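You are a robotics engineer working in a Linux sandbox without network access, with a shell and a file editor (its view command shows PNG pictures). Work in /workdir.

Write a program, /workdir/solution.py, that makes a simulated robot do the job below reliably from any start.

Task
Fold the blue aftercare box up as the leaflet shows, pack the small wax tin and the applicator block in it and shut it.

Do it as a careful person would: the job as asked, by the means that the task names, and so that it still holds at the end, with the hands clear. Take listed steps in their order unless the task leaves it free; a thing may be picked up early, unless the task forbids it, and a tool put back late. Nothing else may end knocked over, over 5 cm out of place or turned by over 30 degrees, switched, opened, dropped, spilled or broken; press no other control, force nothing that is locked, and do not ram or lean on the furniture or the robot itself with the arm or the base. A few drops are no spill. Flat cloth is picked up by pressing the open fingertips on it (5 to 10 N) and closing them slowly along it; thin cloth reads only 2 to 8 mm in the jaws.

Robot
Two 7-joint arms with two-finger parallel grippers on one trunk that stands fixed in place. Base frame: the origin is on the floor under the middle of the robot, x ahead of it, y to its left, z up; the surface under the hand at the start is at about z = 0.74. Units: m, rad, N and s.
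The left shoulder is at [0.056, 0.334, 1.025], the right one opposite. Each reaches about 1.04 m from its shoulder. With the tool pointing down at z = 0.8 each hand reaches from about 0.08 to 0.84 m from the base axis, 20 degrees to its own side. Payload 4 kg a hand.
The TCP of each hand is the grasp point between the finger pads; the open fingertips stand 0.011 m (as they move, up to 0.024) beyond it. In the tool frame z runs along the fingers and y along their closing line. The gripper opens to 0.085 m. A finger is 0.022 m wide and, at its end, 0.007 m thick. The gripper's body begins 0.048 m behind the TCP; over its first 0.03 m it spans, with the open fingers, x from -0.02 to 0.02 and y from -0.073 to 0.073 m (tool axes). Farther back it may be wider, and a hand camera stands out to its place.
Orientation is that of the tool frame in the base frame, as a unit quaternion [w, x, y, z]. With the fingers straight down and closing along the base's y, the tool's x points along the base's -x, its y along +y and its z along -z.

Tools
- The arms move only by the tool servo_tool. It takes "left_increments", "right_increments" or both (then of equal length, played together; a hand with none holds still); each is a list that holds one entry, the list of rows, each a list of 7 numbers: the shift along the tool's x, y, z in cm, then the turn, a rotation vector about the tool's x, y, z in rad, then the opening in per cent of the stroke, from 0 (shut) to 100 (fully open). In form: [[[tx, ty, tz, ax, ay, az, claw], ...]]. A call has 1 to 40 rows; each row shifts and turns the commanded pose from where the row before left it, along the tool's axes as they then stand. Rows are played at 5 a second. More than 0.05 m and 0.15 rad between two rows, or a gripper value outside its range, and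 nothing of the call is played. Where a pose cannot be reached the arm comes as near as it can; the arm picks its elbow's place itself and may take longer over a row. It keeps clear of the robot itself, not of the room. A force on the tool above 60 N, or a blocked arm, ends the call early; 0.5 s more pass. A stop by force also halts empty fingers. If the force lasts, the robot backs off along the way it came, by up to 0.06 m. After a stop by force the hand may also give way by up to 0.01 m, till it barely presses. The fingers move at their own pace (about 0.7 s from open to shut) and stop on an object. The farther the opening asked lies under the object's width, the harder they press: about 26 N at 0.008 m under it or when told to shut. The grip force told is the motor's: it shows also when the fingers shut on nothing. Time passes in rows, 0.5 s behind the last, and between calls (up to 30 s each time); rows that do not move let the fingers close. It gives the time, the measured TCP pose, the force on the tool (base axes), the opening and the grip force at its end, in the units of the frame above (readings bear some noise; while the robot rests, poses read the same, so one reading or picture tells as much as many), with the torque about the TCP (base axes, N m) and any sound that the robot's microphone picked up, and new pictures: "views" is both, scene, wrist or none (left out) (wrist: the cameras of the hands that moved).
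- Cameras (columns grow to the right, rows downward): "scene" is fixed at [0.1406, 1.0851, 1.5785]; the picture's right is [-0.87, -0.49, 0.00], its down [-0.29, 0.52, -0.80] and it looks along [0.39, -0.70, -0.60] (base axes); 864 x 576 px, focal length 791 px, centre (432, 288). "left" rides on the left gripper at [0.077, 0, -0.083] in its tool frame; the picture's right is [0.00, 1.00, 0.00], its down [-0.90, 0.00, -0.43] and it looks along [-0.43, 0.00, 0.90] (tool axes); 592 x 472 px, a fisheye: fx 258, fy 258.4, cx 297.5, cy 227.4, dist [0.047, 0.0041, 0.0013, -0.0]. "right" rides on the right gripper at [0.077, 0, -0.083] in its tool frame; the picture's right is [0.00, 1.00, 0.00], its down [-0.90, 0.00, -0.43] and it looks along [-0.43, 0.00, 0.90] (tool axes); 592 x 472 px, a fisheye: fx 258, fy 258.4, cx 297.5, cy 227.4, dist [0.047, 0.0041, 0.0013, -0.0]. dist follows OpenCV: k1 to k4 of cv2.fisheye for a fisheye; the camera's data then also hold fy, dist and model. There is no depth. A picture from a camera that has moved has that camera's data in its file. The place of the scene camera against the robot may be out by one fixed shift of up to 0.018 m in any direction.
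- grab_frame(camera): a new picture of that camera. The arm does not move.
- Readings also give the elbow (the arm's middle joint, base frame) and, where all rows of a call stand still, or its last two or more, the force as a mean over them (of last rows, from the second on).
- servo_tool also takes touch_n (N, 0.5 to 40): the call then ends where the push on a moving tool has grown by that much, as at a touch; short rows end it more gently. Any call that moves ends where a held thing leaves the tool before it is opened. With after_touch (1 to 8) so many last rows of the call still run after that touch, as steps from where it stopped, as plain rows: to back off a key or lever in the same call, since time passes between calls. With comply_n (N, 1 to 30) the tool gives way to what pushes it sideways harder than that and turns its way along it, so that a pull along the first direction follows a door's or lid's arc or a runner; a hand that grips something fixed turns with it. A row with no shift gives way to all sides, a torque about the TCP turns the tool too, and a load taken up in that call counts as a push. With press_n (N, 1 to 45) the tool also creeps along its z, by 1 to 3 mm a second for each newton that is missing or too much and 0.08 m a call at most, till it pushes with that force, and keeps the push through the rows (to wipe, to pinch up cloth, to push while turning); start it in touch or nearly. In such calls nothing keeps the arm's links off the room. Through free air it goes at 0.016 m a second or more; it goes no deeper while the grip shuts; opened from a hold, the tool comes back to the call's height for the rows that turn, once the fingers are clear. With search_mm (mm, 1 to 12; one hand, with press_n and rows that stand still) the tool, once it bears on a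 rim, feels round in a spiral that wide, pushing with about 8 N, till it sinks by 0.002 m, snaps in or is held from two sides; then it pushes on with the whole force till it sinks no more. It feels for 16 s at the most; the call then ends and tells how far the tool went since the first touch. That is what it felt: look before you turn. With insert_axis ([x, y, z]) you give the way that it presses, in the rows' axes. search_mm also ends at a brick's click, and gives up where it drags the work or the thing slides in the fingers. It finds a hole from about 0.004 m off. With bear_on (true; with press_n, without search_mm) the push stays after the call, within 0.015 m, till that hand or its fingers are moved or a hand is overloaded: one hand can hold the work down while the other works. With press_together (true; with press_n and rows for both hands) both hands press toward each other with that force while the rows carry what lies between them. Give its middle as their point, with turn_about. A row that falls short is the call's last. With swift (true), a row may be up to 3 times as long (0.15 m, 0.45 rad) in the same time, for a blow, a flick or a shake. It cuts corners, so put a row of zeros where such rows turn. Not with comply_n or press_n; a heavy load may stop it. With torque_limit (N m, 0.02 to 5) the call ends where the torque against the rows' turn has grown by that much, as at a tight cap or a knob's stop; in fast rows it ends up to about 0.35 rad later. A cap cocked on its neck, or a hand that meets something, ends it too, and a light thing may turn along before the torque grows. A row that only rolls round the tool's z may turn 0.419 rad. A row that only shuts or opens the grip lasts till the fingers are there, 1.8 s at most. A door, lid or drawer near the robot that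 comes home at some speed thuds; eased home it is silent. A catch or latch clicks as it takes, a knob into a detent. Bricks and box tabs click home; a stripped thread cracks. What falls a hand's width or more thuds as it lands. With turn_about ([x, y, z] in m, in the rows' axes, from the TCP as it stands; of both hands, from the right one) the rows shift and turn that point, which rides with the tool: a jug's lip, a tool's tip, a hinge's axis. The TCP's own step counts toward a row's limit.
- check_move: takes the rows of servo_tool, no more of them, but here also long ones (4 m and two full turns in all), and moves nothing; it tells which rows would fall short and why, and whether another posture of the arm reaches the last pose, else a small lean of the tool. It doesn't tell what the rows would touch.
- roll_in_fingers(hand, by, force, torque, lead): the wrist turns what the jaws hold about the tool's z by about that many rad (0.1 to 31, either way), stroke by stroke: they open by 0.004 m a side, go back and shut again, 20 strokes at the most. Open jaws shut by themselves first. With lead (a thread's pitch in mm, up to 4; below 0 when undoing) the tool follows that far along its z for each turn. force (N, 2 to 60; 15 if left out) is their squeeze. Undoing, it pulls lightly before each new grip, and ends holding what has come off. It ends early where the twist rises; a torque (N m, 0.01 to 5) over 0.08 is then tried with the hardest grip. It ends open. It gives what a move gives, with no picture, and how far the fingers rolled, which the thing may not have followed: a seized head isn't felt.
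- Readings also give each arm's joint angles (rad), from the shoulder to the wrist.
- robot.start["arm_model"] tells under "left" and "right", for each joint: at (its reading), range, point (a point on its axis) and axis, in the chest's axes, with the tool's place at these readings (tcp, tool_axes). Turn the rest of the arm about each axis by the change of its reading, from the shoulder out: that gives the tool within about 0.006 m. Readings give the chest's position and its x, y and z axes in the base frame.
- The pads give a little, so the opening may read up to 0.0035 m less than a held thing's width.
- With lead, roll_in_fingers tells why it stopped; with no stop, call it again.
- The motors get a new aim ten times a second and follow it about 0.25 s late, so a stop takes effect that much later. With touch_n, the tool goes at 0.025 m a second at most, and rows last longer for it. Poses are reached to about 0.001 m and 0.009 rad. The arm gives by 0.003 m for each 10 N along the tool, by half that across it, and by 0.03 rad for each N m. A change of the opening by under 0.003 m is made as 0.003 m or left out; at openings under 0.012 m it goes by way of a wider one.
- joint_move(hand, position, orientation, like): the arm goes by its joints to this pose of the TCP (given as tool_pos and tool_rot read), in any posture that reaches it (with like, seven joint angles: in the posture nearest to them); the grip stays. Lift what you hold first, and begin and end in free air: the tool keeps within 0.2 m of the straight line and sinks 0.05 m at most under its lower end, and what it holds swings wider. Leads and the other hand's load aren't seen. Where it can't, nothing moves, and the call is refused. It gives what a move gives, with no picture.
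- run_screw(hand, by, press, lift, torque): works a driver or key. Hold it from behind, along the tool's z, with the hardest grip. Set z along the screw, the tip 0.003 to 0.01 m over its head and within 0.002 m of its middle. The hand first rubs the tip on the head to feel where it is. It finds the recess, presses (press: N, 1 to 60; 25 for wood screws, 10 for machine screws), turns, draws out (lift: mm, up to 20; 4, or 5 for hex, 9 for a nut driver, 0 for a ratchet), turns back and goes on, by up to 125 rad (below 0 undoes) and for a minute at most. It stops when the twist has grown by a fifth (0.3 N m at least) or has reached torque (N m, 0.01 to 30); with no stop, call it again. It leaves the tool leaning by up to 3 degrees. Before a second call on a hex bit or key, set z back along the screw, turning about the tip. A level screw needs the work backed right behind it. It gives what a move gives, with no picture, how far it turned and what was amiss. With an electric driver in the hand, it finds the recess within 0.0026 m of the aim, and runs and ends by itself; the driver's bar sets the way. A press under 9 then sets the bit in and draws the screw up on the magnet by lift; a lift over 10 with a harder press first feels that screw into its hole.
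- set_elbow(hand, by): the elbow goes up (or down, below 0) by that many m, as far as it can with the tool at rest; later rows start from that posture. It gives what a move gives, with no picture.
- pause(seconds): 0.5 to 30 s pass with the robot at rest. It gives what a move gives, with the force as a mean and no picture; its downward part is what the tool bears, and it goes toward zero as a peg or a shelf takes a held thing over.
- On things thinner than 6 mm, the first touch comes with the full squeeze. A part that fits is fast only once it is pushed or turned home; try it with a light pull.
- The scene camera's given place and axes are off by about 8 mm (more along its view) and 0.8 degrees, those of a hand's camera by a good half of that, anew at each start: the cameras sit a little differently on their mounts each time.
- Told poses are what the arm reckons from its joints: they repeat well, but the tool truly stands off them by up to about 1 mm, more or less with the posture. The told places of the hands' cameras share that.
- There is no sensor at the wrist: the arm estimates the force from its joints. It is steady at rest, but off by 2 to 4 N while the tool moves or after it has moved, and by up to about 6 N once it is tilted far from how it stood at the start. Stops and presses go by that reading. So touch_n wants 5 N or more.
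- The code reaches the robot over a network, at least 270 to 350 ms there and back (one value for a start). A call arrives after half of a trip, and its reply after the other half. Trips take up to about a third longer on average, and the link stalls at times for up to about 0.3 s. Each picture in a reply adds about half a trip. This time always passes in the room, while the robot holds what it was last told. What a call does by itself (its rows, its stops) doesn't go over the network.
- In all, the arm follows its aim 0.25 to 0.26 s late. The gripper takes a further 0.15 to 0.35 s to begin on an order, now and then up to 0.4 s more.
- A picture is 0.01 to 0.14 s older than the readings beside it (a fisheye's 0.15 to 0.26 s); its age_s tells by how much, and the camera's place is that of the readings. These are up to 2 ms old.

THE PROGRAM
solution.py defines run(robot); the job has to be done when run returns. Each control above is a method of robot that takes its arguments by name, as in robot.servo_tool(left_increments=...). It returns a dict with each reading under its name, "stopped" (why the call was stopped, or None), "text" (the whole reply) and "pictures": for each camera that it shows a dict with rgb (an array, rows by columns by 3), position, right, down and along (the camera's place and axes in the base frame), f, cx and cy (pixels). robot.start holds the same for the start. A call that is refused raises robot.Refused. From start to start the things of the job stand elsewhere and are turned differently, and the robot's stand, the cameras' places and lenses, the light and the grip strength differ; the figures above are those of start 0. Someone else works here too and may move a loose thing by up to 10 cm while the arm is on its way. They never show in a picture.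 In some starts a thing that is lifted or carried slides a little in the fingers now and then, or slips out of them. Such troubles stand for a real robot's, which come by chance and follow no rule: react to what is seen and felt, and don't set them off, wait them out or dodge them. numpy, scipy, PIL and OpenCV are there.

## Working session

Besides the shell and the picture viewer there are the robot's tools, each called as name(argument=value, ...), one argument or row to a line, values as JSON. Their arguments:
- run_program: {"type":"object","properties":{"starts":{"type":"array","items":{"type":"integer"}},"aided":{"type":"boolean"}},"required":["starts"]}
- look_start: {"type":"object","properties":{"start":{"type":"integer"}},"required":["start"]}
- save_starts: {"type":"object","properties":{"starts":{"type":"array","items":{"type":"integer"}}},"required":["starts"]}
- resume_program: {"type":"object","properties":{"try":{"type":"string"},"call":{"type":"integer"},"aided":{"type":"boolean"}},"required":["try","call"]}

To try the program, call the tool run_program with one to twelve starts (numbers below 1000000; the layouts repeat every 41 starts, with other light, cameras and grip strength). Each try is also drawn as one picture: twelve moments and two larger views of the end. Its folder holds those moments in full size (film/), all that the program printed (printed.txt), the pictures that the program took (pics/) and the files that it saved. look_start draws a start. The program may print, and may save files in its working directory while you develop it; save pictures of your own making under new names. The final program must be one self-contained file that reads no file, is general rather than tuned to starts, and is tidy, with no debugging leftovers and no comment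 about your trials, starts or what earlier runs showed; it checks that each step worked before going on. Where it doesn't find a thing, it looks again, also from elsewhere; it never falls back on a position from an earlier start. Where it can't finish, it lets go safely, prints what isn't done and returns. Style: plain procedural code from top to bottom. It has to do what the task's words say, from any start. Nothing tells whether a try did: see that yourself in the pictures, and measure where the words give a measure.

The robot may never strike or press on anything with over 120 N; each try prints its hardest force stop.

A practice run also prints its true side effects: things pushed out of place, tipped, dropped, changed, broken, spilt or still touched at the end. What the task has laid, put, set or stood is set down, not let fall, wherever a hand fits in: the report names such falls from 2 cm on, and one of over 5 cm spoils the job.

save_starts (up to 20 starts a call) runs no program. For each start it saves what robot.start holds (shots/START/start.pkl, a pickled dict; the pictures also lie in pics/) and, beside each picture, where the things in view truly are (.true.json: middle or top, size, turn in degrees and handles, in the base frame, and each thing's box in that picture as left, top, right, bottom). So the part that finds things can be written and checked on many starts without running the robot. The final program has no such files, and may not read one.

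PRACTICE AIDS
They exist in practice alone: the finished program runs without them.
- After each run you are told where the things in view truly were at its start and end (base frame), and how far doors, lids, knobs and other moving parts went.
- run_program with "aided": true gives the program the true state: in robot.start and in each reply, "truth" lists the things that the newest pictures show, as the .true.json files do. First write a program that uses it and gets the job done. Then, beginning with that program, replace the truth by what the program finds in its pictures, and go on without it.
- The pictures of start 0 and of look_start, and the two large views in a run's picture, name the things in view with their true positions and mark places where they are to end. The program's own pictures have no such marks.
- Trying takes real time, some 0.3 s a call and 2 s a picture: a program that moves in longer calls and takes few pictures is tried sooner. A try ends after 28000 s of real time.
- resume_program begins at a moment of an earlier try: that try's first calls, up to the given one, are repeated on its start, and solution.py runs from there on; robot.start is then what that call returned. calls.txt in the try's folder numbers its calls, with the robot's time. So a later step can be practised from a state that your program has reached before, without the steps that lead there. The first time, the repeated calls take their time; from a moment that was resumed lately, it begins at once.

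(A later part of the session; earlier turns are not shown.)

resume_program(
  try="036_start26",
  call=118,
  aided=true,
)

```text
start 26: the program ran to its end; ended at 570 s after 20 calls; force stops 0; side effects: care box lid is still touched; picture: runs/037_start26/film.png
truly, at the start (base frame, m): blue aftercare box middle [0.497, 0.126, 0.741], turned -11.0 degrees; small wax tin middle [0.715, 0.011, 0.749], turned -25.0 degrees; blue aftercare box inside top [0.497, 0.128, 0.743], turned -11.0 degrees; applicator block middle [0.743, -0.105, 0.749], turned 74.0 degrees; blue aftercare box left lid wing middle [0.447, 0.352, 0.741], turned to 0.0 degrees (shut 90.0, open 0.0); blue aftercare box left back ear middle [0.417, 0.25, 0.741], turned to 0.0 degrees (shut 90.0, open 0.0); blue aftercare box lid middle [0.537, 0.331, 0.741], turned to 0.0 degrees (shut 90.0, open 0.0); blue aftercare box back wall middle [0.517, 0.231, 0.741], turned to -0.0 degrees (shut 90.0, open 0.0); blue aftercare box inner wall middle [0.465, -0.036, 0.741], turned to 0.0 degrees (shut 90.0, open 0.0); blue aftercare box lid flap middle [0.555, 0.427, 0.741], turned to 0.0 degrees (shut 90.0, open 0.0); blue aftercare box wall top middle [0.471, -0.008, 0.741], turned to -0.0 degrees (shut 90.0, open 0.0); blue aftercare box left side middle [0.396, 0.146, 0.741], turned to -0.0 degrees (shut 90.0, open 0.0); blue aftercare box right lid wing middle [0.627, 0.317, 0.741], turned to 0.0 degrees (shut 90.0, open 0.0); blue aftercare box right back ear middle [0.617, 0.211, 0.741], turned to 0.0 degrees (shut 90.0, open 0.0); blue aftercare box front wall middle [0.476, 0.021, 0.741], turned to -0.0 degrees (shut 90.0, open 0.0); blue aftercare box left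 front ear middle [0.376, 0.04, 0.741], turned to -0.0 degrees (shut 90.0, open 0.0)
truly, at the end (base frame, m): blue aftercare box middle [0.484, 0.124, 0.742], turned -12.0 degrees; small wax tin middle [0.715, 0.011, 0.749], turned -25.0 degrees; applicator block middle [0.743, -0.105, 0.749], turned 74.0 degrees; blue aftercare box lid flap middle [0.47, 0.062, 0.812], turned to 103.3 degrees (shut 90.0, open 0.0); blue aftercare box lid middle [0.486, 0.135, 0.813], turned to 78.6 degrees (shut 90.0, open 0.0); blue aftercare box wall top middle [0.467, 0.047, 0.792], turned to 92.5 degrees (shut 90.0, open 0.0); blue aftercare box inner wall middle [0.468, 0.051, 0.767], turned to 86.7 degrees (shut 90.0, open 0.0); blue aftercare box front wall middle [0.466, 0.044, 0.767], turned to 89.5 degrees (shut 90.0, open 0.0); blue aftercare box right lid wing middle [0.553, 0.112, 0.795], turned to 94.5 degrees (shut 90.0, open 0.0); blue aftercare box left lid wing middle [0.416, 0.141, 0.795], turned to 96.0 degrees (shut 90.0, open 0.0); blue aftercare box right side middle [0.559, 0.107, 0.767], turned to 89.5 degrees (shut 90.0, open 0.0); blue aftercare box left side middle [0.409, 0.14, 0.767], turned to 89.5 degrees (shut 90.0, open 0.0); blue aftercare box back wall middle [0.501, 0.205, 0.767], turned to 86.1 degrees (shut 90.0, open 0.0); blue aftercare box right back ear middle [0.547, 0.19, 0.767], turned to 89.3 degrees (shut 90.0, open 0.0)
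truly, parts that move: blue aftercare box left lid wing turns from 90 (shut) to 0 (open) degrees: 0 at the start, 0 to 96.2 on the way, 96 at the end; blue aftercare box left back ear turns from 90 (shut) to 0 (open) degrees: 0 at the start, 0 to 90 on the way, 89.3 at the end; blue aftercare box lid turns from 90 (shut) to 0 (open) degrees: 0 at the start, -3.6 to 92.5 on the way, 78.6 at the end; blue aftercare box back wall turns from 90 (shut) to 0 (open) degrees: -0 at the start, -0 to 90.5 on the way, 86.1 at the end; blue aftercare box inner wall turns from 90 (shut) to 0 (open) degrees: 0 at the start, 0 to 86.7 on the way, 86.7 at the end; blue aftercare box lid flap turns from 90 (shut) to 0 (open) degrees: 0 at the start, 0 to 103.6 on the way, 103.3 at the end; blue aftercare box wall top turns from 90 (shut) to 0 (open) degrees: -0 at the start, -0 to 92.7 on the way, 92.5 at the end; blue aftercare box left side turns from 90 (shut) to 0 (open) degrees: -0 at the start, -0 to 89.6 on the way, 89.5 at the end
      bw=77.5 fw=89.5 iw=86.5 lbe=88.8 lf=103.6 lid=-3.6 llw=96.2 ls=89.6 rbe=88.7 rlw=94.6 rs=89.4 wt=92.7 box=[0.484, 0.12, 0.741] -12.0 t0
      bw=27.7 lbe=84.5 lfe=89.6 lid=-0.3 rbe=83.6 box=[0.484, 0.12, 0.741] -12.0 t0
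[letgo2] 525s r [ -2.9 -44.3 107. ] e[ -3.2  -2.5 -13.1] 1.0d F[-0.  0. -1.] o0.0 oF[-1.  0. -1.] 
       box=[0.482, 0.118, 0.741] -12.0 t0
[corner] 531s r [ -0.2 -93.8  71.8] e[1.8 0.2 4. ] 0.5d F[-0. -1.  9.] o0.0 oF[-1.  0. -1.] 
      fw=90.0 box=[0.482, 0.12, 0.741] -12.0 t0
      bw=26.2 fw=89.5 box=[0.484, 0.125, 0.741] -12.0 t0
[push] 538s l [  0.5  95.8 206.2] e[ 0.5 -1.2  0.3] 0.8d F[-2.  0. -1.] o0.0 oF[-1.  0. -1.] 
      bw=85.2 lid=8.2 rbe=89.3 rfe=89.6 rs=89.4 box=[0.484, 0.125, 0.744] -12.0 t2
[push] 540s l [  0.5  47.5 164.9] e[ 0.5 -1.3  0.2] 0.8d F[-2.  1.  0.] o0.0 oF[-1. -0. -1.] 
      bw=90.5 lbe=90.0 lid=28.8 rbe=90.0 box=[0.484, 0.124, 0.742] -12.0 t0
[push] 543s l [  0.5   9.5 135.8] e[ 0.5 -1.9  0.6] 0.8d F[-1.  2. -1.] o0.0 oF[-1.  0. -1.] 
      lid=54.5 box=[0.484, 0.124, 0.742] -13.0 t1
[push] 545s l [  0.8  -5.1 111.4] e[ 0.8 -1.6  0.3] 0.8d F[-1.  1. -0.] o0.0 oF[-1.  0. -1.] 
      lid=69.2 box=[0.484, 0.124, 0.741] -12.0 t0
[push] 548s l [  0.1 -15.1  75.7] e[ 0.1 -2.7  0.6] 0.7d F[-1.  0.  0.] o0.0 oF[-1.  1. -1.] 
      bw=90.3 lbe=89.8 lid=92.0 rbe=89.8 box=[0.484, 0.124, 0.741] -12.0 t0
[press] 551s l [ -0.1 -39.7  72.8] e[ 2.9 -2.3 11.7] 0.9d F[-2.  2. 19.] o0.0 oF[-1.  1. -1.] 
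      bw=90.5 lbe=90.0 lid=92.5 rbe=90.0 box=[0.484, 0.124, 0.741] -12.0 t0
[letgo2] 554s l [  0.2 -42.1 113.7] e[ 0.2 -2.4  0.9] 0.7d F[-1.  1. -1.] o0.0 oF[-1.  1. -1.] 
      bw=86.1 lf=103.3 lid=78.5 rbe=89.3 box=[0.484, 0.124, 0.742] -12.0 t0
       box=[0.484, 0.124, 0.741] -12.0 t0
[letgo2] 558s r [  -1.2 -100.6  129.3] e[ 0.8 -0.3 -0.1] 0.2d F[ 0.  1. -0.] o0.0 oF[-1.  1. -1.] 
       box=[0.484, 0.124, 0.742] -12.0 t0
```

```bash
cd /workdir; ls; ls dev runs; cat dev/lib2.py
```

```text
dev
pics
runs
shots
solution.py
start0
dev:
cam.py
e1.py
e10.py
e10b.py
e2.py
e3.py
e4.py
e5.py
e6.py
e7.py
e7b.py
e7c.py
e7d.py
e8.py
e8b.py
e9.py
geo.py
hand.py
lib0.py
lib1.py
lib2.py
m.png
mont.py
sumry.py

runs:
004_start7
005_start7
006_start7
007_start7
008_start7
009_start7
010_start7
011_start7
012_start7
013_start7
014_start7
015_start7
016_start7
017_start7
018_start7
019_start7
020_start26
021_start26
022_start26
023_start26
024_start26
025_start26
026_start26
027_start26
028_start26
029_start26
030_start26
031_start26
032_start26
033_start26
034_start26
035_start26
036_start26
037_start26
import numpy as np, time, pickle
from scipy.spatial.transform import Rotation as Rot
np.set_printoptions(precision=1, suppress=True, linewidth=200)
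S = {}; A={}
F,B='right','left'
def quat_R(q): return Rot.from_quat([q[1],q[2],q[3],q[0]]).as_matrix()
def rx(a): return Rot.from_euler('x',a,degrees=True).as_matrix()
def ry(a): return Rot.from_euler('y',a,degrees=True).as_matrix()
def rz(a): return Rot.from_euler('z',a,degrees=True).as_matrix()
def cos(a): return np.cos(np.radians(a))
def sin(a): return np.sin(np.radians(a))
DOWN=np.diag([-1.,1,-1]); N=(None,None,None)
def V(*a): return np.array(a,float)
def init(robot):
    S['robot']=robot; S['last']=robot.start
    for h in('left','right'):
        S[h]=(*meas(h),min(85,robot.start[h+'_opening']*1000))
    if not update(robot.start): see('left','right','scene')
def meas(h):
    r=S['last']; return np.array(r[h+'_tool_pos'])*1000,quat_R(r[h+'_tool_rot'])
def update(r):
    T={x['name'].replace('blue aftercare box ',''):x for x in r.get('truth') or []}; S.setdefault('T',{}).update(T)
    old=dict(A); new={(''.join(w[0] for w in n.split()) if n!='lid' else n):t['now'] for n,t in T.items() if 'now' in t}; A.update(new)
    b=T.get('blue aftercare box')
    if b: S['c']=V(b['centre'][0],b['centre'][1],0.74)*1000; S['B']=rz(b['yaw'])
    if T and (old!=A): print('     ',' '.join(f"{k}={v:.1f}" for k,v in sorted(new.items()) if abs(v-old.get(k,0))>0.15),b and f"box={b['centre']} {b['yaw']} t{b['tilt']}")
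    return b
def see(*cams):
    for c in cams: update(S['robot'].grab_frame(camera=c))
def tipz(g):
    s0=0.12; f=lambda s:np.sqrt(1-s*s)
    return 24-13*(f(s0)-f(s0+g/85*0.535))/(f(s0)-f(s0+0.535))
def at(pt,R,g,tp=(0,0,0)):
    return (V(*pt)-R@(V(*tp)+[0,0,tipz(g)]),R,g)
def now(h):
    p,R,g=S[h]; return S['B'].T@(p-S['c']),S['B'].T@R,g
def shifted(h,d,g=None): return (now(h)[0]+V(*d),None,g)
def line(h,wps,step,turn):
    p,R,c=now(h); out=[]
    for w in wps:
        q,Q,d=w
        q=p if q is None else np.array(q); Q=R if Q is None else Q; d=c if d is None else d
        rv=Rot.from_matrix(R.T@Q).as_rotvec()
        n=max(1,int(np.ceil(max(np.linalg.norm(q-p)/step,np.linalg.norm(rv)/turn)-1e-6)))
        for i in range(1,n+1): out.append((S['c']+S['B']@(p+(q-p)*i/n),S['B']@R@Rot.from_rotvec(rv*i/n).as_matrix(),d))
        p,R,c=q,Q,d
    return out
def play(paths,tag='',step=35,turn=0.14,views=None,only=None,**kw):
    paths={h:line(h,v,step,turn) for h,v in paths.items()}
    n=max(len(v) for v in paths.values())
    paths={h:v+[v[-1]]*(n-len(v)) for h,v in paths.items()}
    for i in range(0,n,40):
        a=dict(kw)
        for h,v in paths.items():
            p,R,_=S[h]; rows=[]
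            for q,Q,c in v[i:i+40]:
                rows.append([*map(float,R.T@(q-p)/10),*map(float,Rot.from_matrix(R.T@Q).as_rotvec()),float(np.clip(c/0.85,0,100))]); p,R=q,Q
            a[h+'_increments']=[rows]; S[h]=(p,R,c)
        if views and i+40>=n: a['views']=views
        r=S['last']=S['robot'].servo_tool(**a)
        extra=[l for l in r['text'].split('\n') if not l.startswith(('time_s','left_','right_','chest','left joints','right joints','stopped in','stops so'))]
        if extra: print('   !!',' | '.join(extra)[:400])
        short=any('short' in l or 'as near' in l for l in extra)
        if r['stopped'] or short: break
    for h in paths:
        p,R=meas(h); o='left' if h=='right' else 'right'
        if only and h!=only: pass
        elif tag not in('pre','hold','bear','letgo','close','rel') or np.linalg.norm(r[h+'_force'])>6 and tag!='bear' or r['stopped']: print(f"[{tag}] {r['time_s']:.0f}s {h[0]} {S['B'].T@(p-S['c'])} e{S['B'].T@(p-S[h][0])} {np.degrees(Rot.from_matrix(R.T@S[h][1]).magnitude()):.1f}d F{np.round(S['B'].T@np.array(r[h+'_force']))} o{r[h+'_opening']*1000:.1f} oF{np.round(S['B'].T@np.array(r[o+'_force']))}",(r['stopped'] or '')[:160])
        if short or r['stopped']: S[h]=(p,R,S[h][2])
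        elif 'press_n' in kw: S[h]=(V(*S[h][0][:2],p[2]),*S[h][1:])
    if short or r['stopped'] and not kw.get('touch_n'): raise SystemExit
    if views: update(r)
    return r
def go(h,*wps,**kw): return play({h:wps,**({S['holder']:[N]} if S.get('holder') not in(None,h) else {})},only=h,**kw)
def force(h): return S['B'].T@np.array(S['last'][h+'_force'])
def mbox(h): return S['B'].T@(meas(h)[0]-S['c'])
def bear(h,f):
    v=meas(h)[0][:2]-V(60,334 if h=='left' else -334); d=np.linalg.norm(v)
    ax=S['B'].T@V(*(-v/d*0.33),-1); f0=force(h)
    k=1/(0.25+1.3e-6*d*d); dz=min(f/k,26/np.linalg.norm(ax)); f=dz*k
    p=now(h)[0]-[0,0,4]
    go(h,(p,None,None),(p+ax*dz*0.8,None,None),N,step=4,tag='bear1')
    e=force(h)-f0; q=now(h)[0]+V(e[0]/1.45,e[1]/1.45,0)+ax*(f-e[2])/k; m=mbox(h)
    q=m+(q-m)*min(1,27/np.linalg.norm(q-m))
    go(h,(q,None,None),N,step=4,tag='bear2'); S['holder']=h
def sync(h): S[h]=(*meas(h),S[h][2])
def letgo(h,up=30):
    p=mbox(h); S['holder']=None
    res=np.linalg.norm(now(h)[0]-p)<1
    if res: p=p+[0,0,22]
    go(h,(p,None,None),(p+[0,0,up],None,None),N,step=10,tag='letgo2')
    if res: sync(h)
YF=rz(-270)@DOWN; YB=rz(270)@DOWN
# F at YF: tool +x = -y, tool +y = -x.  B at YB: tool +x = +y, tool +y = +x

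def END(h): return -1 if h==F else 1
def Y(h,lean=0,side=0): return rx(-END(h)*lean)@ry(side)@(YF if h==F else YB)
def start_pose():
    play({B:[at((-40,160,200),rz(90)@DOWN,50),at((-40,160,200),rz(180)@DOWN,50),at((-60,150,150),Y(B,18),50)],
          F:[at((-40,-220,200),rz(-90)@DOWN,0),at((-40,-220,200),rz(-180)@DOWN,0),at((0,-100,120),Y(F,28),0)]},tag='pre')
def hold(h,x,y,f=32,lean=28):
    go(h,at((x,y,70),Y(h,lean),0,(11,0,0)),at((x,y,7),Y(h,lean),0,(11,0,0)),tag='hold'); bear(h,f)
def side(h,s,dwell=50):
    e=END(h); g=50; R=Y(h,18,6*s); tp=(11,e*s*g/2,0); y=15*e; push=12; z0=0.7
    go(h,at((s*100,e*90,90),R,g,tp),at((s*135,y+e*20,70),R,g,tp),at((s*135,y,15),R,g,tp),tag='pre')
    def arc(a,r): return at((s*(76.5+(51-r)*cos(a)),y,z0+(51-r)*sin(a)),R,g,tp)
    go(h,at((s*132,y,z0),R,g,tp),N,at((s*(127.5-push),y,z0),R,g,tp),N,*[arc(a,push-max(0,a-40)/8) for a in np.arange(4,77,4)],N,step=5,tag='arc')
    go(h,at((s*135,y,52),R,g,tp),at((s*135,e*50,70),R,g,tp),step=10,tag='rel',views='wrist')
    R=Y(h,20,12*s); tp=(11,-e*s*7,0); y=e*50
    def arc(a,r): return at((s*(76.5+r*cos(a)+1.5*sin(a)),y,1.5+r*sin(a)-1.5*cos(a)),R,0,tp)
    go(h,at((s*133,y,60),R,0,tp),N,at((s*133,y,8),R,0,tp),step=20,tag='close')
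    go(h,*[arc(a,37) for a in range(20,161,10)],N,N,step=10,tag='bend')
    for i in range(2): S['robot'].pause(seconds=dwell/2)
    go(h,*[arc(a,37) for a in range(150,69,-10)],at((s*100,e*70,90),R,0,tp),step=15,tag='rel',views='wrist')
def ear(h,s,amax):
    e=END(h); R=Y(h,10); z=16; r=45
    def pt(a,z=z,off=0):
        u=V(-s*sin(a),e*cos(a)); n=V(s*cos(a),e*sin(a))
        c=V(s*76.5,e*78.2)+u*r+n*(off+1.5+8*abs(n[0])+11*abs(n[1]))
        return at((*c,z),R,0)
    a0=A[('l' if s<0 else 'r')+('f' if e<0 else 'b')+'e']-20
    go(h,(V(*now(h)[0][:2],max(now(h)[0][2],95)),None,0),pt(a0,70),pt(a0),step=25,tag='pre')
    go(h,*[pt(a) for a in np.linspace(a0,amax,20)],N,N,step=12,tag='ear',views='wrist')
    go(h,*[pt(a) for a in np.linspace(amax,65,8)],pt(65,70),step=15,tag='rel',views='wrist')

XF=rz(-180)@DOWN
def wait(t):
    while t>0: S['robot'].pause(seconds=max(0.5,min(30,t))); t-=30
def wing(s,amax=175,dwell=20):
    h=B; e=1; g=40; R=Y(h,18,6*s); tp=(11,e*s*g/2,0); y=225; push=13; z0=0.7; L=39.5; x0=72
    go(h,at((s*100,300,90),R,g,tp),at((s*119,y+20,70),R,g,tp),at((s*119,y,15),R,g,tp),tag='pre')
    lift(h,R,g,tp,V(s*111.5,y),V(-s,0),L,75)
    go(h,at((s*119,y,42),R,g,tp),at((s*119,252,60),R,g,tp),step=10,tag='rel',views='wrist')
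    R=Y(h,20,12*s); tp=(11,-e*s*7,0); y=252
    def arc(a,r): return at((s*(x0+r*cos(a)+1.5*sin(a)),y,1.5+r*sin(a)-1.5*cos(a)),R,0,tp)
    go(h,at((s*118,y,50),R,0,tp),N,at((s*118,y,7),R,0,tp),step=20,tag='close')
    go(h,*[arc(a,28 if a<130 else 28+(a-130)/8) for a in np.linspace(20,amax,16)],N,N,step=10,tag='bend',views='wrist')
    wait(dwell)
    go(h,*[arc(a,30) for a in range(160,69,-15)],at((s*100,270,90),R,0,tp),step=15,tag='rel',views='wrist')
def endflap(amax=175,dwell=20):
    h=B; g=40; R=rx(-6)@XF; tp=(0,-g/2,0); z0=0.7; push=13; L=42; y0=285.6
    go(h,at((0,335,90),rx(-6)@rz(225)@DOWN,g),at((0,335,70),R,g,tp),at((0,335,12),R,g,tp),tag='pre')
    def arc(a,r): return at((0,y0+(L-r)*cos(a),z0+(L-r*0.6)*sin(a)),R,g,tp)
    go(h,at((0,332,z0),R,g,tp),N,arc(0,push),N,*[arc(a,push-max(0,a-30)/6) for a in np.arange(5,76,5)],N,step=5,tag='arc',views='wrist')
    go(h,at((0,325,50),R,g,tp),at((0,335,60),R,g,tp),step=10,tag='rel',views='wrist')
    R=rx(-22)@XF; tp=(0,7,0)
    def arc(a,r): return at((0,y0+r*cos(a)+1.5*sin(a),1.5+r*sin(a)-1.5*cos(a)),R,0,tp)
    go(h,at((0,333,50),R,0,tp),N,at((0,333,8),R,0,tp),step=20,tag='close')
    go(h,*[arc(a,30 if a<130 else 30+(a-130)/8) for a in np.linspace(20,amax,16)],N,N,step=10,tag='bend',views='wrist')
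    wait(dwell)
    go(h,*[arc(a,32) for a in range(160,69,-15)],at((0,310,90),R,0,tp),step=15,tag='rel',views='wrist')

def lift(h,R,g,tp,E,n,L,amax,P=12):
    z0=-0.8; f0=force(h); d=9
    go(h,at((*(E-5*n),z0),R,g,tp),N,at((*(E+d*n),z0),R,g,tp),N,step=5,tag='in')
    for i in range(3):
        f=-(force(h)-f0)[:2]@n
        if f>P-1: break
        d+=min(7,(P-f)/0.8); go(h,at((*(E+d*n),z0),R,g,tp),N,step=4,tag='in')
    give=(now(h)[0]-mbox(h))[:2]@n+1.5; H=E+(d-give+L)*n
    def arc(a):
        r=give*(1-max(0,a-30)/80)
        return at((*(H-n*(L-r)*cos(a)+n*3*min(1,a/30)),z0+min(a/3,4)+(L-r)*sin(a)),R,g,tp)
    go(h,*[arc(a) for a in np.arange(5,amax+1,5)],N,step=5,tag='arc',views='wrist')
```

```bash
cd /workdir; for f in e6 e7c e9 e10 e10b; do echo "#### $f"; cat dev/$f.py; done; tail -20 runs/037_start26/calls.txt
```

```text
#### e6
def run(robot):
    init(robot); start_pose()
    hold(F,0,-5,35)
    side(B,-1); side(B,1)
    letgo(F,10); hold(F,0,-40,30,22)
    ear(B,1,160); ear(B,-1,160)
    letgo(F,80); go(F,at((0,-120,90),Y(F,10),0))
    hold(B,0,40,30,22)
    ear(F,-1,150); ear(F,1,150)
    see('scene','left')
#### e7c
XF=rz(-180)@DOWN
def front_lift():
    g=40; R=rx(6)@XF; tp=(0,g/2,0); z0=0.7; push=12
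    def arc(a,r): return at((0,-136-(52-r)*cos(a),z0+(52-r)*sin(a)),R,g,tp)
    go(F,at((0,-193,z0),R,g,tp),N,arc(0,push),N,*[arc(a,push-max(0,a-40)/8) for a in np.arange(4,85,4)],N,step=5,tag='arc',views='wrist')
    def wall(a,g=0): return at((0,-81.5-54.4*cos(a),29+53*sin(a)),R,g)
    go(F,at((0,-139,29),R,g,tp),at((0,-139,29),R,20,(0,10,0)),wall(0),N,N,N,step=8,tag='grip',views='wrist')
    go(F,*[wall(a) for a in range(5,91,5)],N,tag='raise',views='both')
    go(F,wall(60),wall(60,30),N,N,N,at((0,-109,115),R,30),step=15,tag='rel',views='both')
def front_roll():
    g=45; R=rx(12)@XF; tp=(0,-g/2-3,0); r=38
    def arc(a): return at((0,-81.5+r*sin(a)-5*cos(a),52.5+r*cos(a)+1.5*sin(a)),R,g,tp)
    go(F,at((0,-150,120),R,g,tp),at((0,-150,62),R,g,tp),at((0,-125,66),R,g,tp),step=20,tag="pre")
    go(F,*[arc(a) for a in range(0,91,10)],N,step=8,tag='over',views='both')
    tp=(0,g/2,0)
    for z,g in((30,45),(22,30),(15,20),(15,12),(15,6)):
        go(F,at((0,-85,z),rx(12*g/45)@XF,g,(0,g/2,0)),N,N,step=5,tag='down',views='wrist')
    see('scene','left')
def run(robot):
    init(robot)
    front_roll()
#### e9
def run(robot):
    init(robot)
    hold(F,0,215,35,22)
    wing(1,175,1); letgo(F,70)
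    go(F,at((0,-50,80),Y(F,15),0),tag='pre',views='wrist'); hold(F,0,-45,20,15)
    def pose(a,g,up=0):
        return at(V(0,81.7,1.5)+rx(a)@V(0,204-(18+up)*sin(14),(18+up)*cos(14)),rx(a*0.4+10)@XF,g)
    go(B,at((0,290,120),rz(225)@DOWN,30),pose(0,30,50),pose(0,30),pose(0,0),N,N,N,tag='grip',views='wrist')
    go(B,*[pose(a,0) for a in range(4,61,4)],N,tag='raise',views='both')
    go(B,*[pose(a,0) for a in range(55,29,-5)],pose(30,30),N,N,pose(30,30,50),tag='rel',views='both')
#### e10
def lidpt(bw,lid,u,n,x=0): return V(x,81.7,1.5)+rx(bw)@(V(0,51,0)+rx(lid)@V(0,u,n))
def run(robot):
    init(robot); S['holder']=F; S[F]=(*S[F][:2],0)
    def pose(b,l,g,up=0): return at(lidpt(b,l,85+up*sin(40),18+up*cos(40),-70),rx(b+l)@ry(6)@Y(B,40),g)
    go(B,at((-40,290,100),Y(B,30),30),pose(0,0,30,50),pose(0,0,30),pose(0,0,0),N,N,N,tag='grip',views='wrist')
    go(B,*[pose(90*t,-10*t,0) for t in np.linspace(0,1,18)],N,tag='raise',views='wrist'); wait(20)
    go(B,*[pose(a,0,0) for a in range(75,44,-5)],pose(45,0,30),N,N,pose(45,0,30,60),tag='rel',views='both')
    letgo(F,70)
    R=rx(30)@XF
    go(F,at((0,-90,100),rx(20)@rz(-225)@DOWN,0),at((0,-86,62),R,0),tag='pre',views='wrist')
    go(F,at((0,-83.5,56),R,0),N,at((-2,-82,47),R,0),N,step=4,tag='corner',views='wrist'); S['holder']=F
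    R=Y(B,35); tp=(-11,0,0)
    go(B,at((0,280,250),R,0,tp),at((0,255,110),R,0,tp),tag='pre',views='wrist')
    go(B,*[at(lidpt(a,0,153,-1.5)+[0,-9,-13],R,0,tp) for a in range(40,91,5)],N,tag='push',views='wrist')
    for a0 in(10,35,60,75):
        go(B,*[at(lidpt(90,a,110,-1.5),Y(B,35-a/4),0,tp) for a in range(a0,min(91,a0+(21 if a0!=60 else 11)),5)],N,step=10,tag='push',views='both')
    go(B,shifted(B,(0,-25,0)),shifted(B,(-3,-25,-14)),N,N,step=5,tag='press',views='both')
    letgo(B,40); see('left','right','scene'); letgo(F,40); wait(10); see('left','right','scene')
#### e10b
def lidpt(bw,lid,u,n,x=0): return V(x,81.7,1.5)+rx(bw)@(V(0,51,0)+rx(lid)@V(0,u,n))
def run(robot):
    init(robot); S[B]=(*S[B][:2],0); S['holder']=F; S[F]=(*S[F][:2],0)
    def pose(b,l,g,up=0): return at(lidpt(b,l,85+up*sin(40),18+up*cos(40),-70),rx(b+l)@ry(6)@Y(B,40),g)
    go(B,*[pose(a,0,0) for a in range(70,29,-5)],pose(30,0,30),N,N,pose(30,0,30,60),tag='rel',views='both')
    letgo(F,70)
    R=rx(30)@XF
    go(F,at((0,-90,100),rx(20)@rz(-225)@DOWN,0),at((0,-86,62),R,0),tag='pre',views='wrist')
    go(F,at((0,-83.5,56),R,0),N,at((-2,-82,47),R,0),N,step=4,tag='corner',views='wrist'); S['holder']=F
    R=Y(B,35); tp=(-11,0,0)
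    go(B,at((0,290,220),R,0,tp),at((0,280,90),R,0,tp),tag='pre',views='wrist')
    go(B,*[at(lidpt(a,0,153,-1.5)+[0,-9,-13],R,0,tp) for a in range(30,91,5)],N,tag='push',views='wrist')
    for a0 in(10,35,60,75):
        go(B,*[at(lidpt(90,a,110,-1.5),Y(B,35-a/4),0,tp) for a in range(a0,min(91,a0+(21 if a0!=60 else 11)),5)],N,step=10,tag='push',views='both')
    go(B,shifted(B,(0,-25,0)),shifted(B,(-3,-25,-14)),N,N,step=5,tag='press',views='both')
    letgo(B,40); see('left','right','scene'); letgo(F,40); wait(10); see('left','right','scene')
119 521.6 s servo_tool
120 525.1 s servo_tool
121 528.5 s servo_tool
122 530.9 s servo_tool
123 533.7 s servo_tool
124 537.6 s servo_tool
125 540.5 s servo_tool
126 543.2 s servo_tool
127 545.4 s servo_tool
128 547.7 s servo_tool
129 551.0 s servo_tool
130 553.7 s servo_tool
131 554.1 s grab_frame
132 554.6 s grab_frame
133 555.0 s grab_frame
134 557.8 s servo_tool
135 568.6 s pause
136 569.0 s grab_frame
137 569.5 s grab_frame
138 570.0 s grab_frame
```

```bash
cd /workdir; cat runs/037_start26/printed.txt | tail -40; ls runs/037_start26 runs/037_start26/pics | head -80; cat shots/26/pics/000_scene.true.json | python3 -m json.tool | head -150
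```

```text
      bw=77.5 fw=89.5 iw=86.5 lbe=88.8 lf=103.6 lid=-3.6 llw=96.2 ls=89.6 rbe=88.7 rlw=94.6 rs=89.4 wt=92.7 box=[0.484, 0.12, 0.741] -12.0 t0
      bw=27.7 lbe=84.5 lfe=89.6 lid=-0.3 rbe=83.6 box=[0.484, 0.12, 0.741] -12.0 t0
[letgo2] 525s r [ -2.9 -44.3 107. ] e[ -3.2  -2.5 -13.1] 1.0d F[-0.  0. -1.] o0.0 oF[-1.  0. -1.] 
       box=[0.482, 0.118, 0.741] -12.0 t0
[corner] 531s r [ -0.2 -93.8  71.8] e[1.8 0.2 4. ] 0.5d F[-0. -1.  9.] o0.0 oF[-1.  0. -1.] 
      fw=90.0 box=[0.482, 0.12, 0.741] -12.0 t0
      bw=26.2 fw=89.5 box=[0.484, 0.125, 0.741] -12.0 t0
[push] 538s l [  0.5  95.8 206.2] e[ 0.5 -1.2  0.3] 0.8d F[-2.  0. -1.] o0.0 oF[-1.  0. -1.] 
      bw=85.2 lid=8.2 rbe=89.3 rfe=89.6 rs=89.4 box=[0.484, 0.125, 0.744] -12.0 t2
[push] 540s l [  0.5  47.5 164.9] e[ 0.5 -1.3  0.2] 0.8d F[-2.  1.  0.] o0.0 oF[-1. -0. -1.] 
      bw=90.5 lbe=90.0 lid=28.8 rbe=90.0 box=[0.484, 0.124, 0.742] -12.0 t0
[push] 543s l [  0.5   9.5 135.8] e[ 0.5 -1.9  0.6] 0.8d F[-1.  2. -1.] o0.0 oF[-1.  0. -1.] 
      lid=54.5 box=[0.484, 0.124, 0.742] -13.0 t1
[push] 545s l [  0.8  -5.1 111.4] e[ 0.8 -1.6  0.3] 0.8d F[-1.  1. -0.] o0.0 oF[-1.  0. -1.] 
      lid=69.2 box=[0.484, 0.124, 0.741] -12.0 t0
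[push] 548s l [  0.1 -15.1  75.7] e[ 0.1 -2.7  0.6] 0.7d F[-1.  0.  0.] o0.0 oF[-1.  1. -1.] 
      bw=90.3 lbe=89.8 lid=92.0 rbe=89.8 box=[0.484, 0.124, 0.741] -12.0 t0
[press] 551s l [ -0.1 -39.7  72.8] e[ 2.9 -2.3 11.7] 0.9d F[-2.  2. 19.] o0.0 oF[-1.  1. -1.] 
      bw=90.5 lbe=90.0 lid=92.5 rbe=90.0 box=[0.484, 0.124, 0.741] -12.0 t0
[letgo2] 554s l [  0.2 -42.1 113.7] e[ 0.2 -2.4  0.9] 0.7d F[-1.  1. -1.] o0.0 oF[-1.  1. -1.] 
      bw=86.1 lf=103.3 lid=78.5 rbe=89.3 box=[0.484, 0.124, 0.742] -12.0 t0
       box=[0.484, 0.124, 0.741] -12.0 t0
[letgo2] 558s r [  -1.2 -100.6  129.3] e[ 0.8 -0.3 -0.1] 0.2d F[ 0.  1. -0.] o0.0 oF[-1.  1. -1.] 
       box=[0.484, 0.124, 0.742] -12.0 t0
runs/037_start26:
calls.txt
film
film.png
pics
printed.txt
solution.py

runs/037_start26/pics:
162_left.json
162_left.png
162_right.json
162_right.png
163_left.json
163_left.png
163_right.json
163_right.png
163_scene.json
163_scene.png
165_right.json
165_right.png
166_right.json
166_right.png
167_left.json
167_left.png
167_right.json
167_right.png
168_left.json
168_left.png
168_right.json
168_right.png
169_left.json
169_left.png
169_right.json
169_right.png
169_scene.json
169_scene.png
170_left.json
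170_left.png
170_right.json
170_right.png
170_scene.json
170_scene.png
171_left.json
171_left.png
171_right.json
171_right.png
171_scene.json
171_scene.png
172_left.json
172_left.png
172_right.json
172_right.png
172_scene.json
172_scene.png
173_left.json
173_left.png
173_right.json
173_right.png
173_scene.json
173_scene.png
175_left.json
175_left.png
176_right.json
176_right.png
177_scene.json
177_scene.png
180_left.json
180_left.png
181_right.json
181_right.png
182_scene.json
182_scene.png
{
    "time_s": 0.0,
    "things": [
        {
            "name": "blue aftercare box",
            "centre": [
                0.497,
                0.126,
                0.741
            ],
            "size": [
                0.153,
                0.163,
                0.003
            ],
            "yaw": -11.0,
            "tilt": 0,
            "foot_top_z": [
                0.74,
                0.743
            ],
            "box": [
                315,
                330,
                460,
                427
            ]
        },
        {
            "name": "small wax tin",
            "centre": [
                0.715,
                0.011,
                0.749
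            ],
            "size": [
                0.056,
                0.056,
                0.019
            ],
            "yaw": -25.0,
            "tilt": 0,
            "foot_top_z": [
                0.74,
                0.759
            ],
            "box": [
                578,
                383,
                631,
                429
            ]
        },
        {
            "name": "blue aftercare box inside",
            "top": [
                0.497,
                0.128,
                0.743
            ],
            "size": [
                0.126,
                0.126
            ],
            "yaw": -11.0
        },
        {
            "name": "applicator block",
            "centre": [
                0.743,
                -0.105,
                0.749
            ],
            "size": [
                0.08,
                0.05,
                0.019
            ],
            "yaw": 74.0,
            "tilt": 0,
            "foot_top_z": [
                0.74,
                0.759
            ],
            "box": [
                647,
                445,
                716,
                518
            ]
        },
        {
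            "name": "blue aftercare box left lid wing",
            "centre": [
                0.447,
                0.352,
                0.741
            ],
            "handles": [
                [
                    0.435,
                    0.367,
                    0.741
                ]
            ],
            "moves": "turns",
            "axis": [
                0.19,
                0.98,
                0.0
            ],
            "pivot": [
                0.466,
                0.345,
                0.741
            ],
            "now": 0.0,
            "shut_open": [
                90.0,
                0.0
            ],
            "box": [
                299,
                251,
                334,
                308
            ]
        },
        {
            "name": "blue aftercare box left back ear",
            "centre": [
                0.417,
                0.25,
                0.741
            ],
            "handles": [
                [
                    0.431,
                    0.27,
                    0.741
                ]
            ],
            "moves": "turns",
            "axis": [
                0.98,
                -0.19,
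                0.0
            ],
            "pivot": [
                0.411,
```

```bash
cd /workdir; cat dev/geo.py dev/cam.py dev/hand.py dev/mont.py dev/sumry.py; cat dev/e7d.py dev/e8.py dev/e8b.py
```

```text
import json,glob,numpy as np,collections
def truth(s):
    T={}
    for f in glob.glob(f'/workdir/shots/{s}/pics/*.true.json'):
        for t in json.load(open(f))['things']: T[t['name'].replace('blue aftercare box ','')]=t
    return T
def pose(T):
    b=T['blue aftercare box']; c=np.array(b['centre'])
    if 'lid flap' in T and 'inner wall' in T:
        d=np.array(T['lid flap']['centre'])+np.array(T['lid flap']['pivot'])+np.array(T['lid flap']['handles'][0])-np.array(T['inner wall']['centre'])-np.array(T['inner wall']['pivot'])-np.array(T['inner wall']['handles'][0])
        return c,np.arctan2(d[1],d[0])-np.pi/2
    return c,np.radians(b['yaw'])
if __name__=='__main__':
    A=collections.defaultdict(lambda:collections.defaultdict(list))
    for s in range(41):
        T=truth(s); c,a=pose(T)
        R=np.array([[np.cos(a),-np.sin(a),0],[np.sin(a),np.cos(a),0],[0,0,1]])
        if 'leaflet' in T: print(s,T['leaflet'])
        for n,t in T.items():
            if 'pivot' in t:
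                for k in('centre','pivot'): A[n][k].append(R.T@(np.array(t[k])-c)*1000)
                A[n]['axis'].append(R.T@np.array(t['axis']))
                if 'handles' in t: A[n]['h'].append(R.T@(np.array(t['handles'][0])-c)*1000)
                A[n]['now'].append([t['now']]+t['shut_open'])
    np.set_printoptions(precision=1,suppress=True)
    for n in sorted(A): print(n,*[(k,np.mean(v,0)) for k,v in A[n].items()], np.max(A[n]['now'],0))
import numpy as np, cv2, json
from PIL import Image
def load(path):
    d=json.load(open(path.replace('.png','.json')))
    d={k:(np.array(v) if isinstance(v,list) else v) for k,v in d.items()}
    d['rgb']=np.array(Image.open(path).convert('RGB')); return d
def project(c,P):
    d=np.asarray(P)-c['position']; x,y,z=d@c['right'],d@c['down'],d@c['along']
    if c.get('model')=='fisheye':
        r=np.hypot(x,y)+1e-12; t=np.arctan2(r,z); k=c['dist']
        td=t*(1+k[0]*t**2+k[1]*t**4+k[2]*t**6+k[3]*t**8)
        return np.stack([c['cx']+c['f']*td*x/r,c['cy']+c['fy']*td*y/r],-1)
    return np.stack([c['cx']+c['f']*x/z,c['cy']+c['f']*y/z],-1)
def rect(c,o,yaw,x0,x1,y0,y1,s=3,z=0.743):
    # rows: box x, cols: box y
    ys=np.arange(y0,y1,1/s); xs=np.arange(x0,x1,1/s); Y,X=np.meshgrid(ys,xs)
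    a=np.radians(yaw)
    P=np.stack([o[0]+(X*np.cos(a)-Y*np.sin(a))/1000,o[1]+(X*np.sin(a)+Y*np.cos(a))/1000,X*0+z],-1)
    uv=project(c,P).astype(np.float32)
    return cv2.remap(c['rgb'],uv[...,0],uv[...,1],cv2.INTER_CUBIC)
import numpy as np
from scipy.spatial.transform import Rotation as Rot
def tipz(c):
    s0=0.12; l=57.15
    s=s0+c/100*42.5/l*0.72
    f=lambda s:np.sqrt(1-s*s)
    return 24-13*(f(s0)-f(s))/(f(s0)-f(s0+42.5/l*0.72))
def prism(yz,hx): return np.array([[sx*hx,y,z] for sx in(-1,1) for y,z in yz],float)
def cyl(r,z0,z1,n=12): return np.array([[r*np.cos(a),r*np.sin(a),z] for z in(z0,z1) for a in np.arange(n)*2*np.pi/n])
def boxp(x0,x1,y0,y1,z0,z1): return np.array([[x,y,z] for x in(x0,x1) for y in(y0,y1) for z in(z0,z1)],float)
def hand_parts(c):
    g=c*0.425; t=tipz(c); P={}
    ky=63+10*c/100
    for s in(-1,1):
        P[f'tip{s}']=prism([(s*g,t),(s*(g+7),t),(s*(g+7),t-38),(s*g,t-38)],11)
        P[f'fol{s}']=prism([(s*(g+7),t-12),(s*(g+13),t-20),(s*(g+16),t-40),(s*(g+10),t-52),(s*(g),t-50)],8)
        P[f'ink{s}']=prism([(s*(g+1),t-42),(s*(g+12),t-42),(s*(g+13),t-52),(s*19,-75),(s*6,-70)],19.5)
        P[f'out{s}']=prism([(s*(g+10),t-38),(s*(g+31),t-35),(s*ky,-52-20*c/100),(s*ky,-85),(s*30,-85)],13.5)
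    P['palm']=prism([(-37,-48),(37,-48),(42,-80),(-42,-80)],20)
    P['base']=cyl(39,-78,-142)
    P['wrist']=cyl(42,-142,-310)
    a=np.array([-0.43,0,0.9]); d=np.array([-0.9,0,-0.43])
    P['cam']=np.array([np.array([77,y,-83])+a*u+d*v for y in(-18,18) for u in(0,-30) for v in(-18,18)])
    P['back']=boxp(-64,-36,-24,24,-135,-88)
    P['vis']=boxp(35,80,-47,47,-175,-140)
    return P
import sys,glob,os
from PIL import Image, ImageDraw
# usage: mont.py cols scale files...   (files relative to latest run or with run prefix N:)
cols=int(sys.argv[1]); sc=float(sys.argv[2])
last=sorted(glob.glob('/workdir/runs/*'))[-1]
fs=[]
for a in sys.argv[3:]:
    if ':' in a: n,a=a.split(':'); last=glob.glob(f'/workdir/runs/{int(n):03d}_*')[0]
    fs+=sorted(glob.glob(f'{last}/{a}' if '/' in a else f'{last}/pics/{a}*.png'))
ims=[Image.open(f).convert('RGB') for f in fs]
w=int(max(i.width for i in ims)*sc); h=int(max(i.height for i in ims)*sc)
M=Image.new('RGB',(w*cols,h*((len(ims)+cols-1)//cols)))
for k,(i,f) in enumerate(zip(ims,fs)):
    i=i.resize((int(i.width*sc),int(i.height*sc)),Image.LANCZOS).point(lambda v:int(255*(v/255)**0.75)); ImageDraw.Draw(i).text((3,3),os.path.basename(f),fill=(255,255,0)); M.paste(i,(k%cols*w,k//cols*h))
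M.save('/workdir/dev/m.png'); print(M.size,len(ims))
import json,glob,sys,pickle
for s in range(int(sys.argv[1]),int(sys.argv[2])):
    T={}
    for f in glob.glob(f'shots/{s}/pics/*.true.json'):
        for t in json.load(open(f))['things']: T[t['name']]=t
    d=pickle.load(open(f'shots/{s}/start.pkl','rb'))
    b=T['blue aftercare box']
    print(s,b['centre'],b['size'],b['yaw'],'| tin',*[T.get('small wax tin',{}).get(k) for k in('centre','size')],'| blk',*[T.get('applicator block',{}).get(k) for k in('centre','size','yaw')], [n for n in T if not n.startswith('blue aft') and n not in('small wax tin','applicator block')], d['left_tool_pos'],d['right_tool_pos'])
XF=rz(-180)@DOWN
def run(robot):
    init(robot); S[F]=(*S[F][:2],0)
    print([S['T'][k] for k in('inner wall','wall top','front wall')])
    play({F:[N],B:[shifted(B,(0,0,-13)),N,N]},step=3,tag='press',views='wrist')
    for g in(9.5,12.5,40):
        go(F,(None,None,g),N,N,N,tag='loose',views='wrist')
    go(F,shifted(F,(0,0,70)),tag='pre')
    go(F,at((40,-30,50),rz(-250)@DOWN@ry(0),60),tag='pre',views='wrist')
    go(F,at((10,-40,40),rx(-15)@rz(-150)@DOWN@ry(0),0),tag='pre',views='wrist')
def run(robot):
    init(robot)
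    bear(F,35)
    wing(-1,175,1); wing(1,185,30); endflap(185,30)
    see('scene'); letgo(F,60)
def run(robot):
    init(robot); q0=np.array(robot.start['right_joint angles']); print(q0*57.3)
    for i in range(10):
        r=go(F,shifted(F,(-1.5,-2.3,-6)),N,N,step=4,tag='dn'); print((np.array(r['right_joint angles'])-q0)*1000)
```

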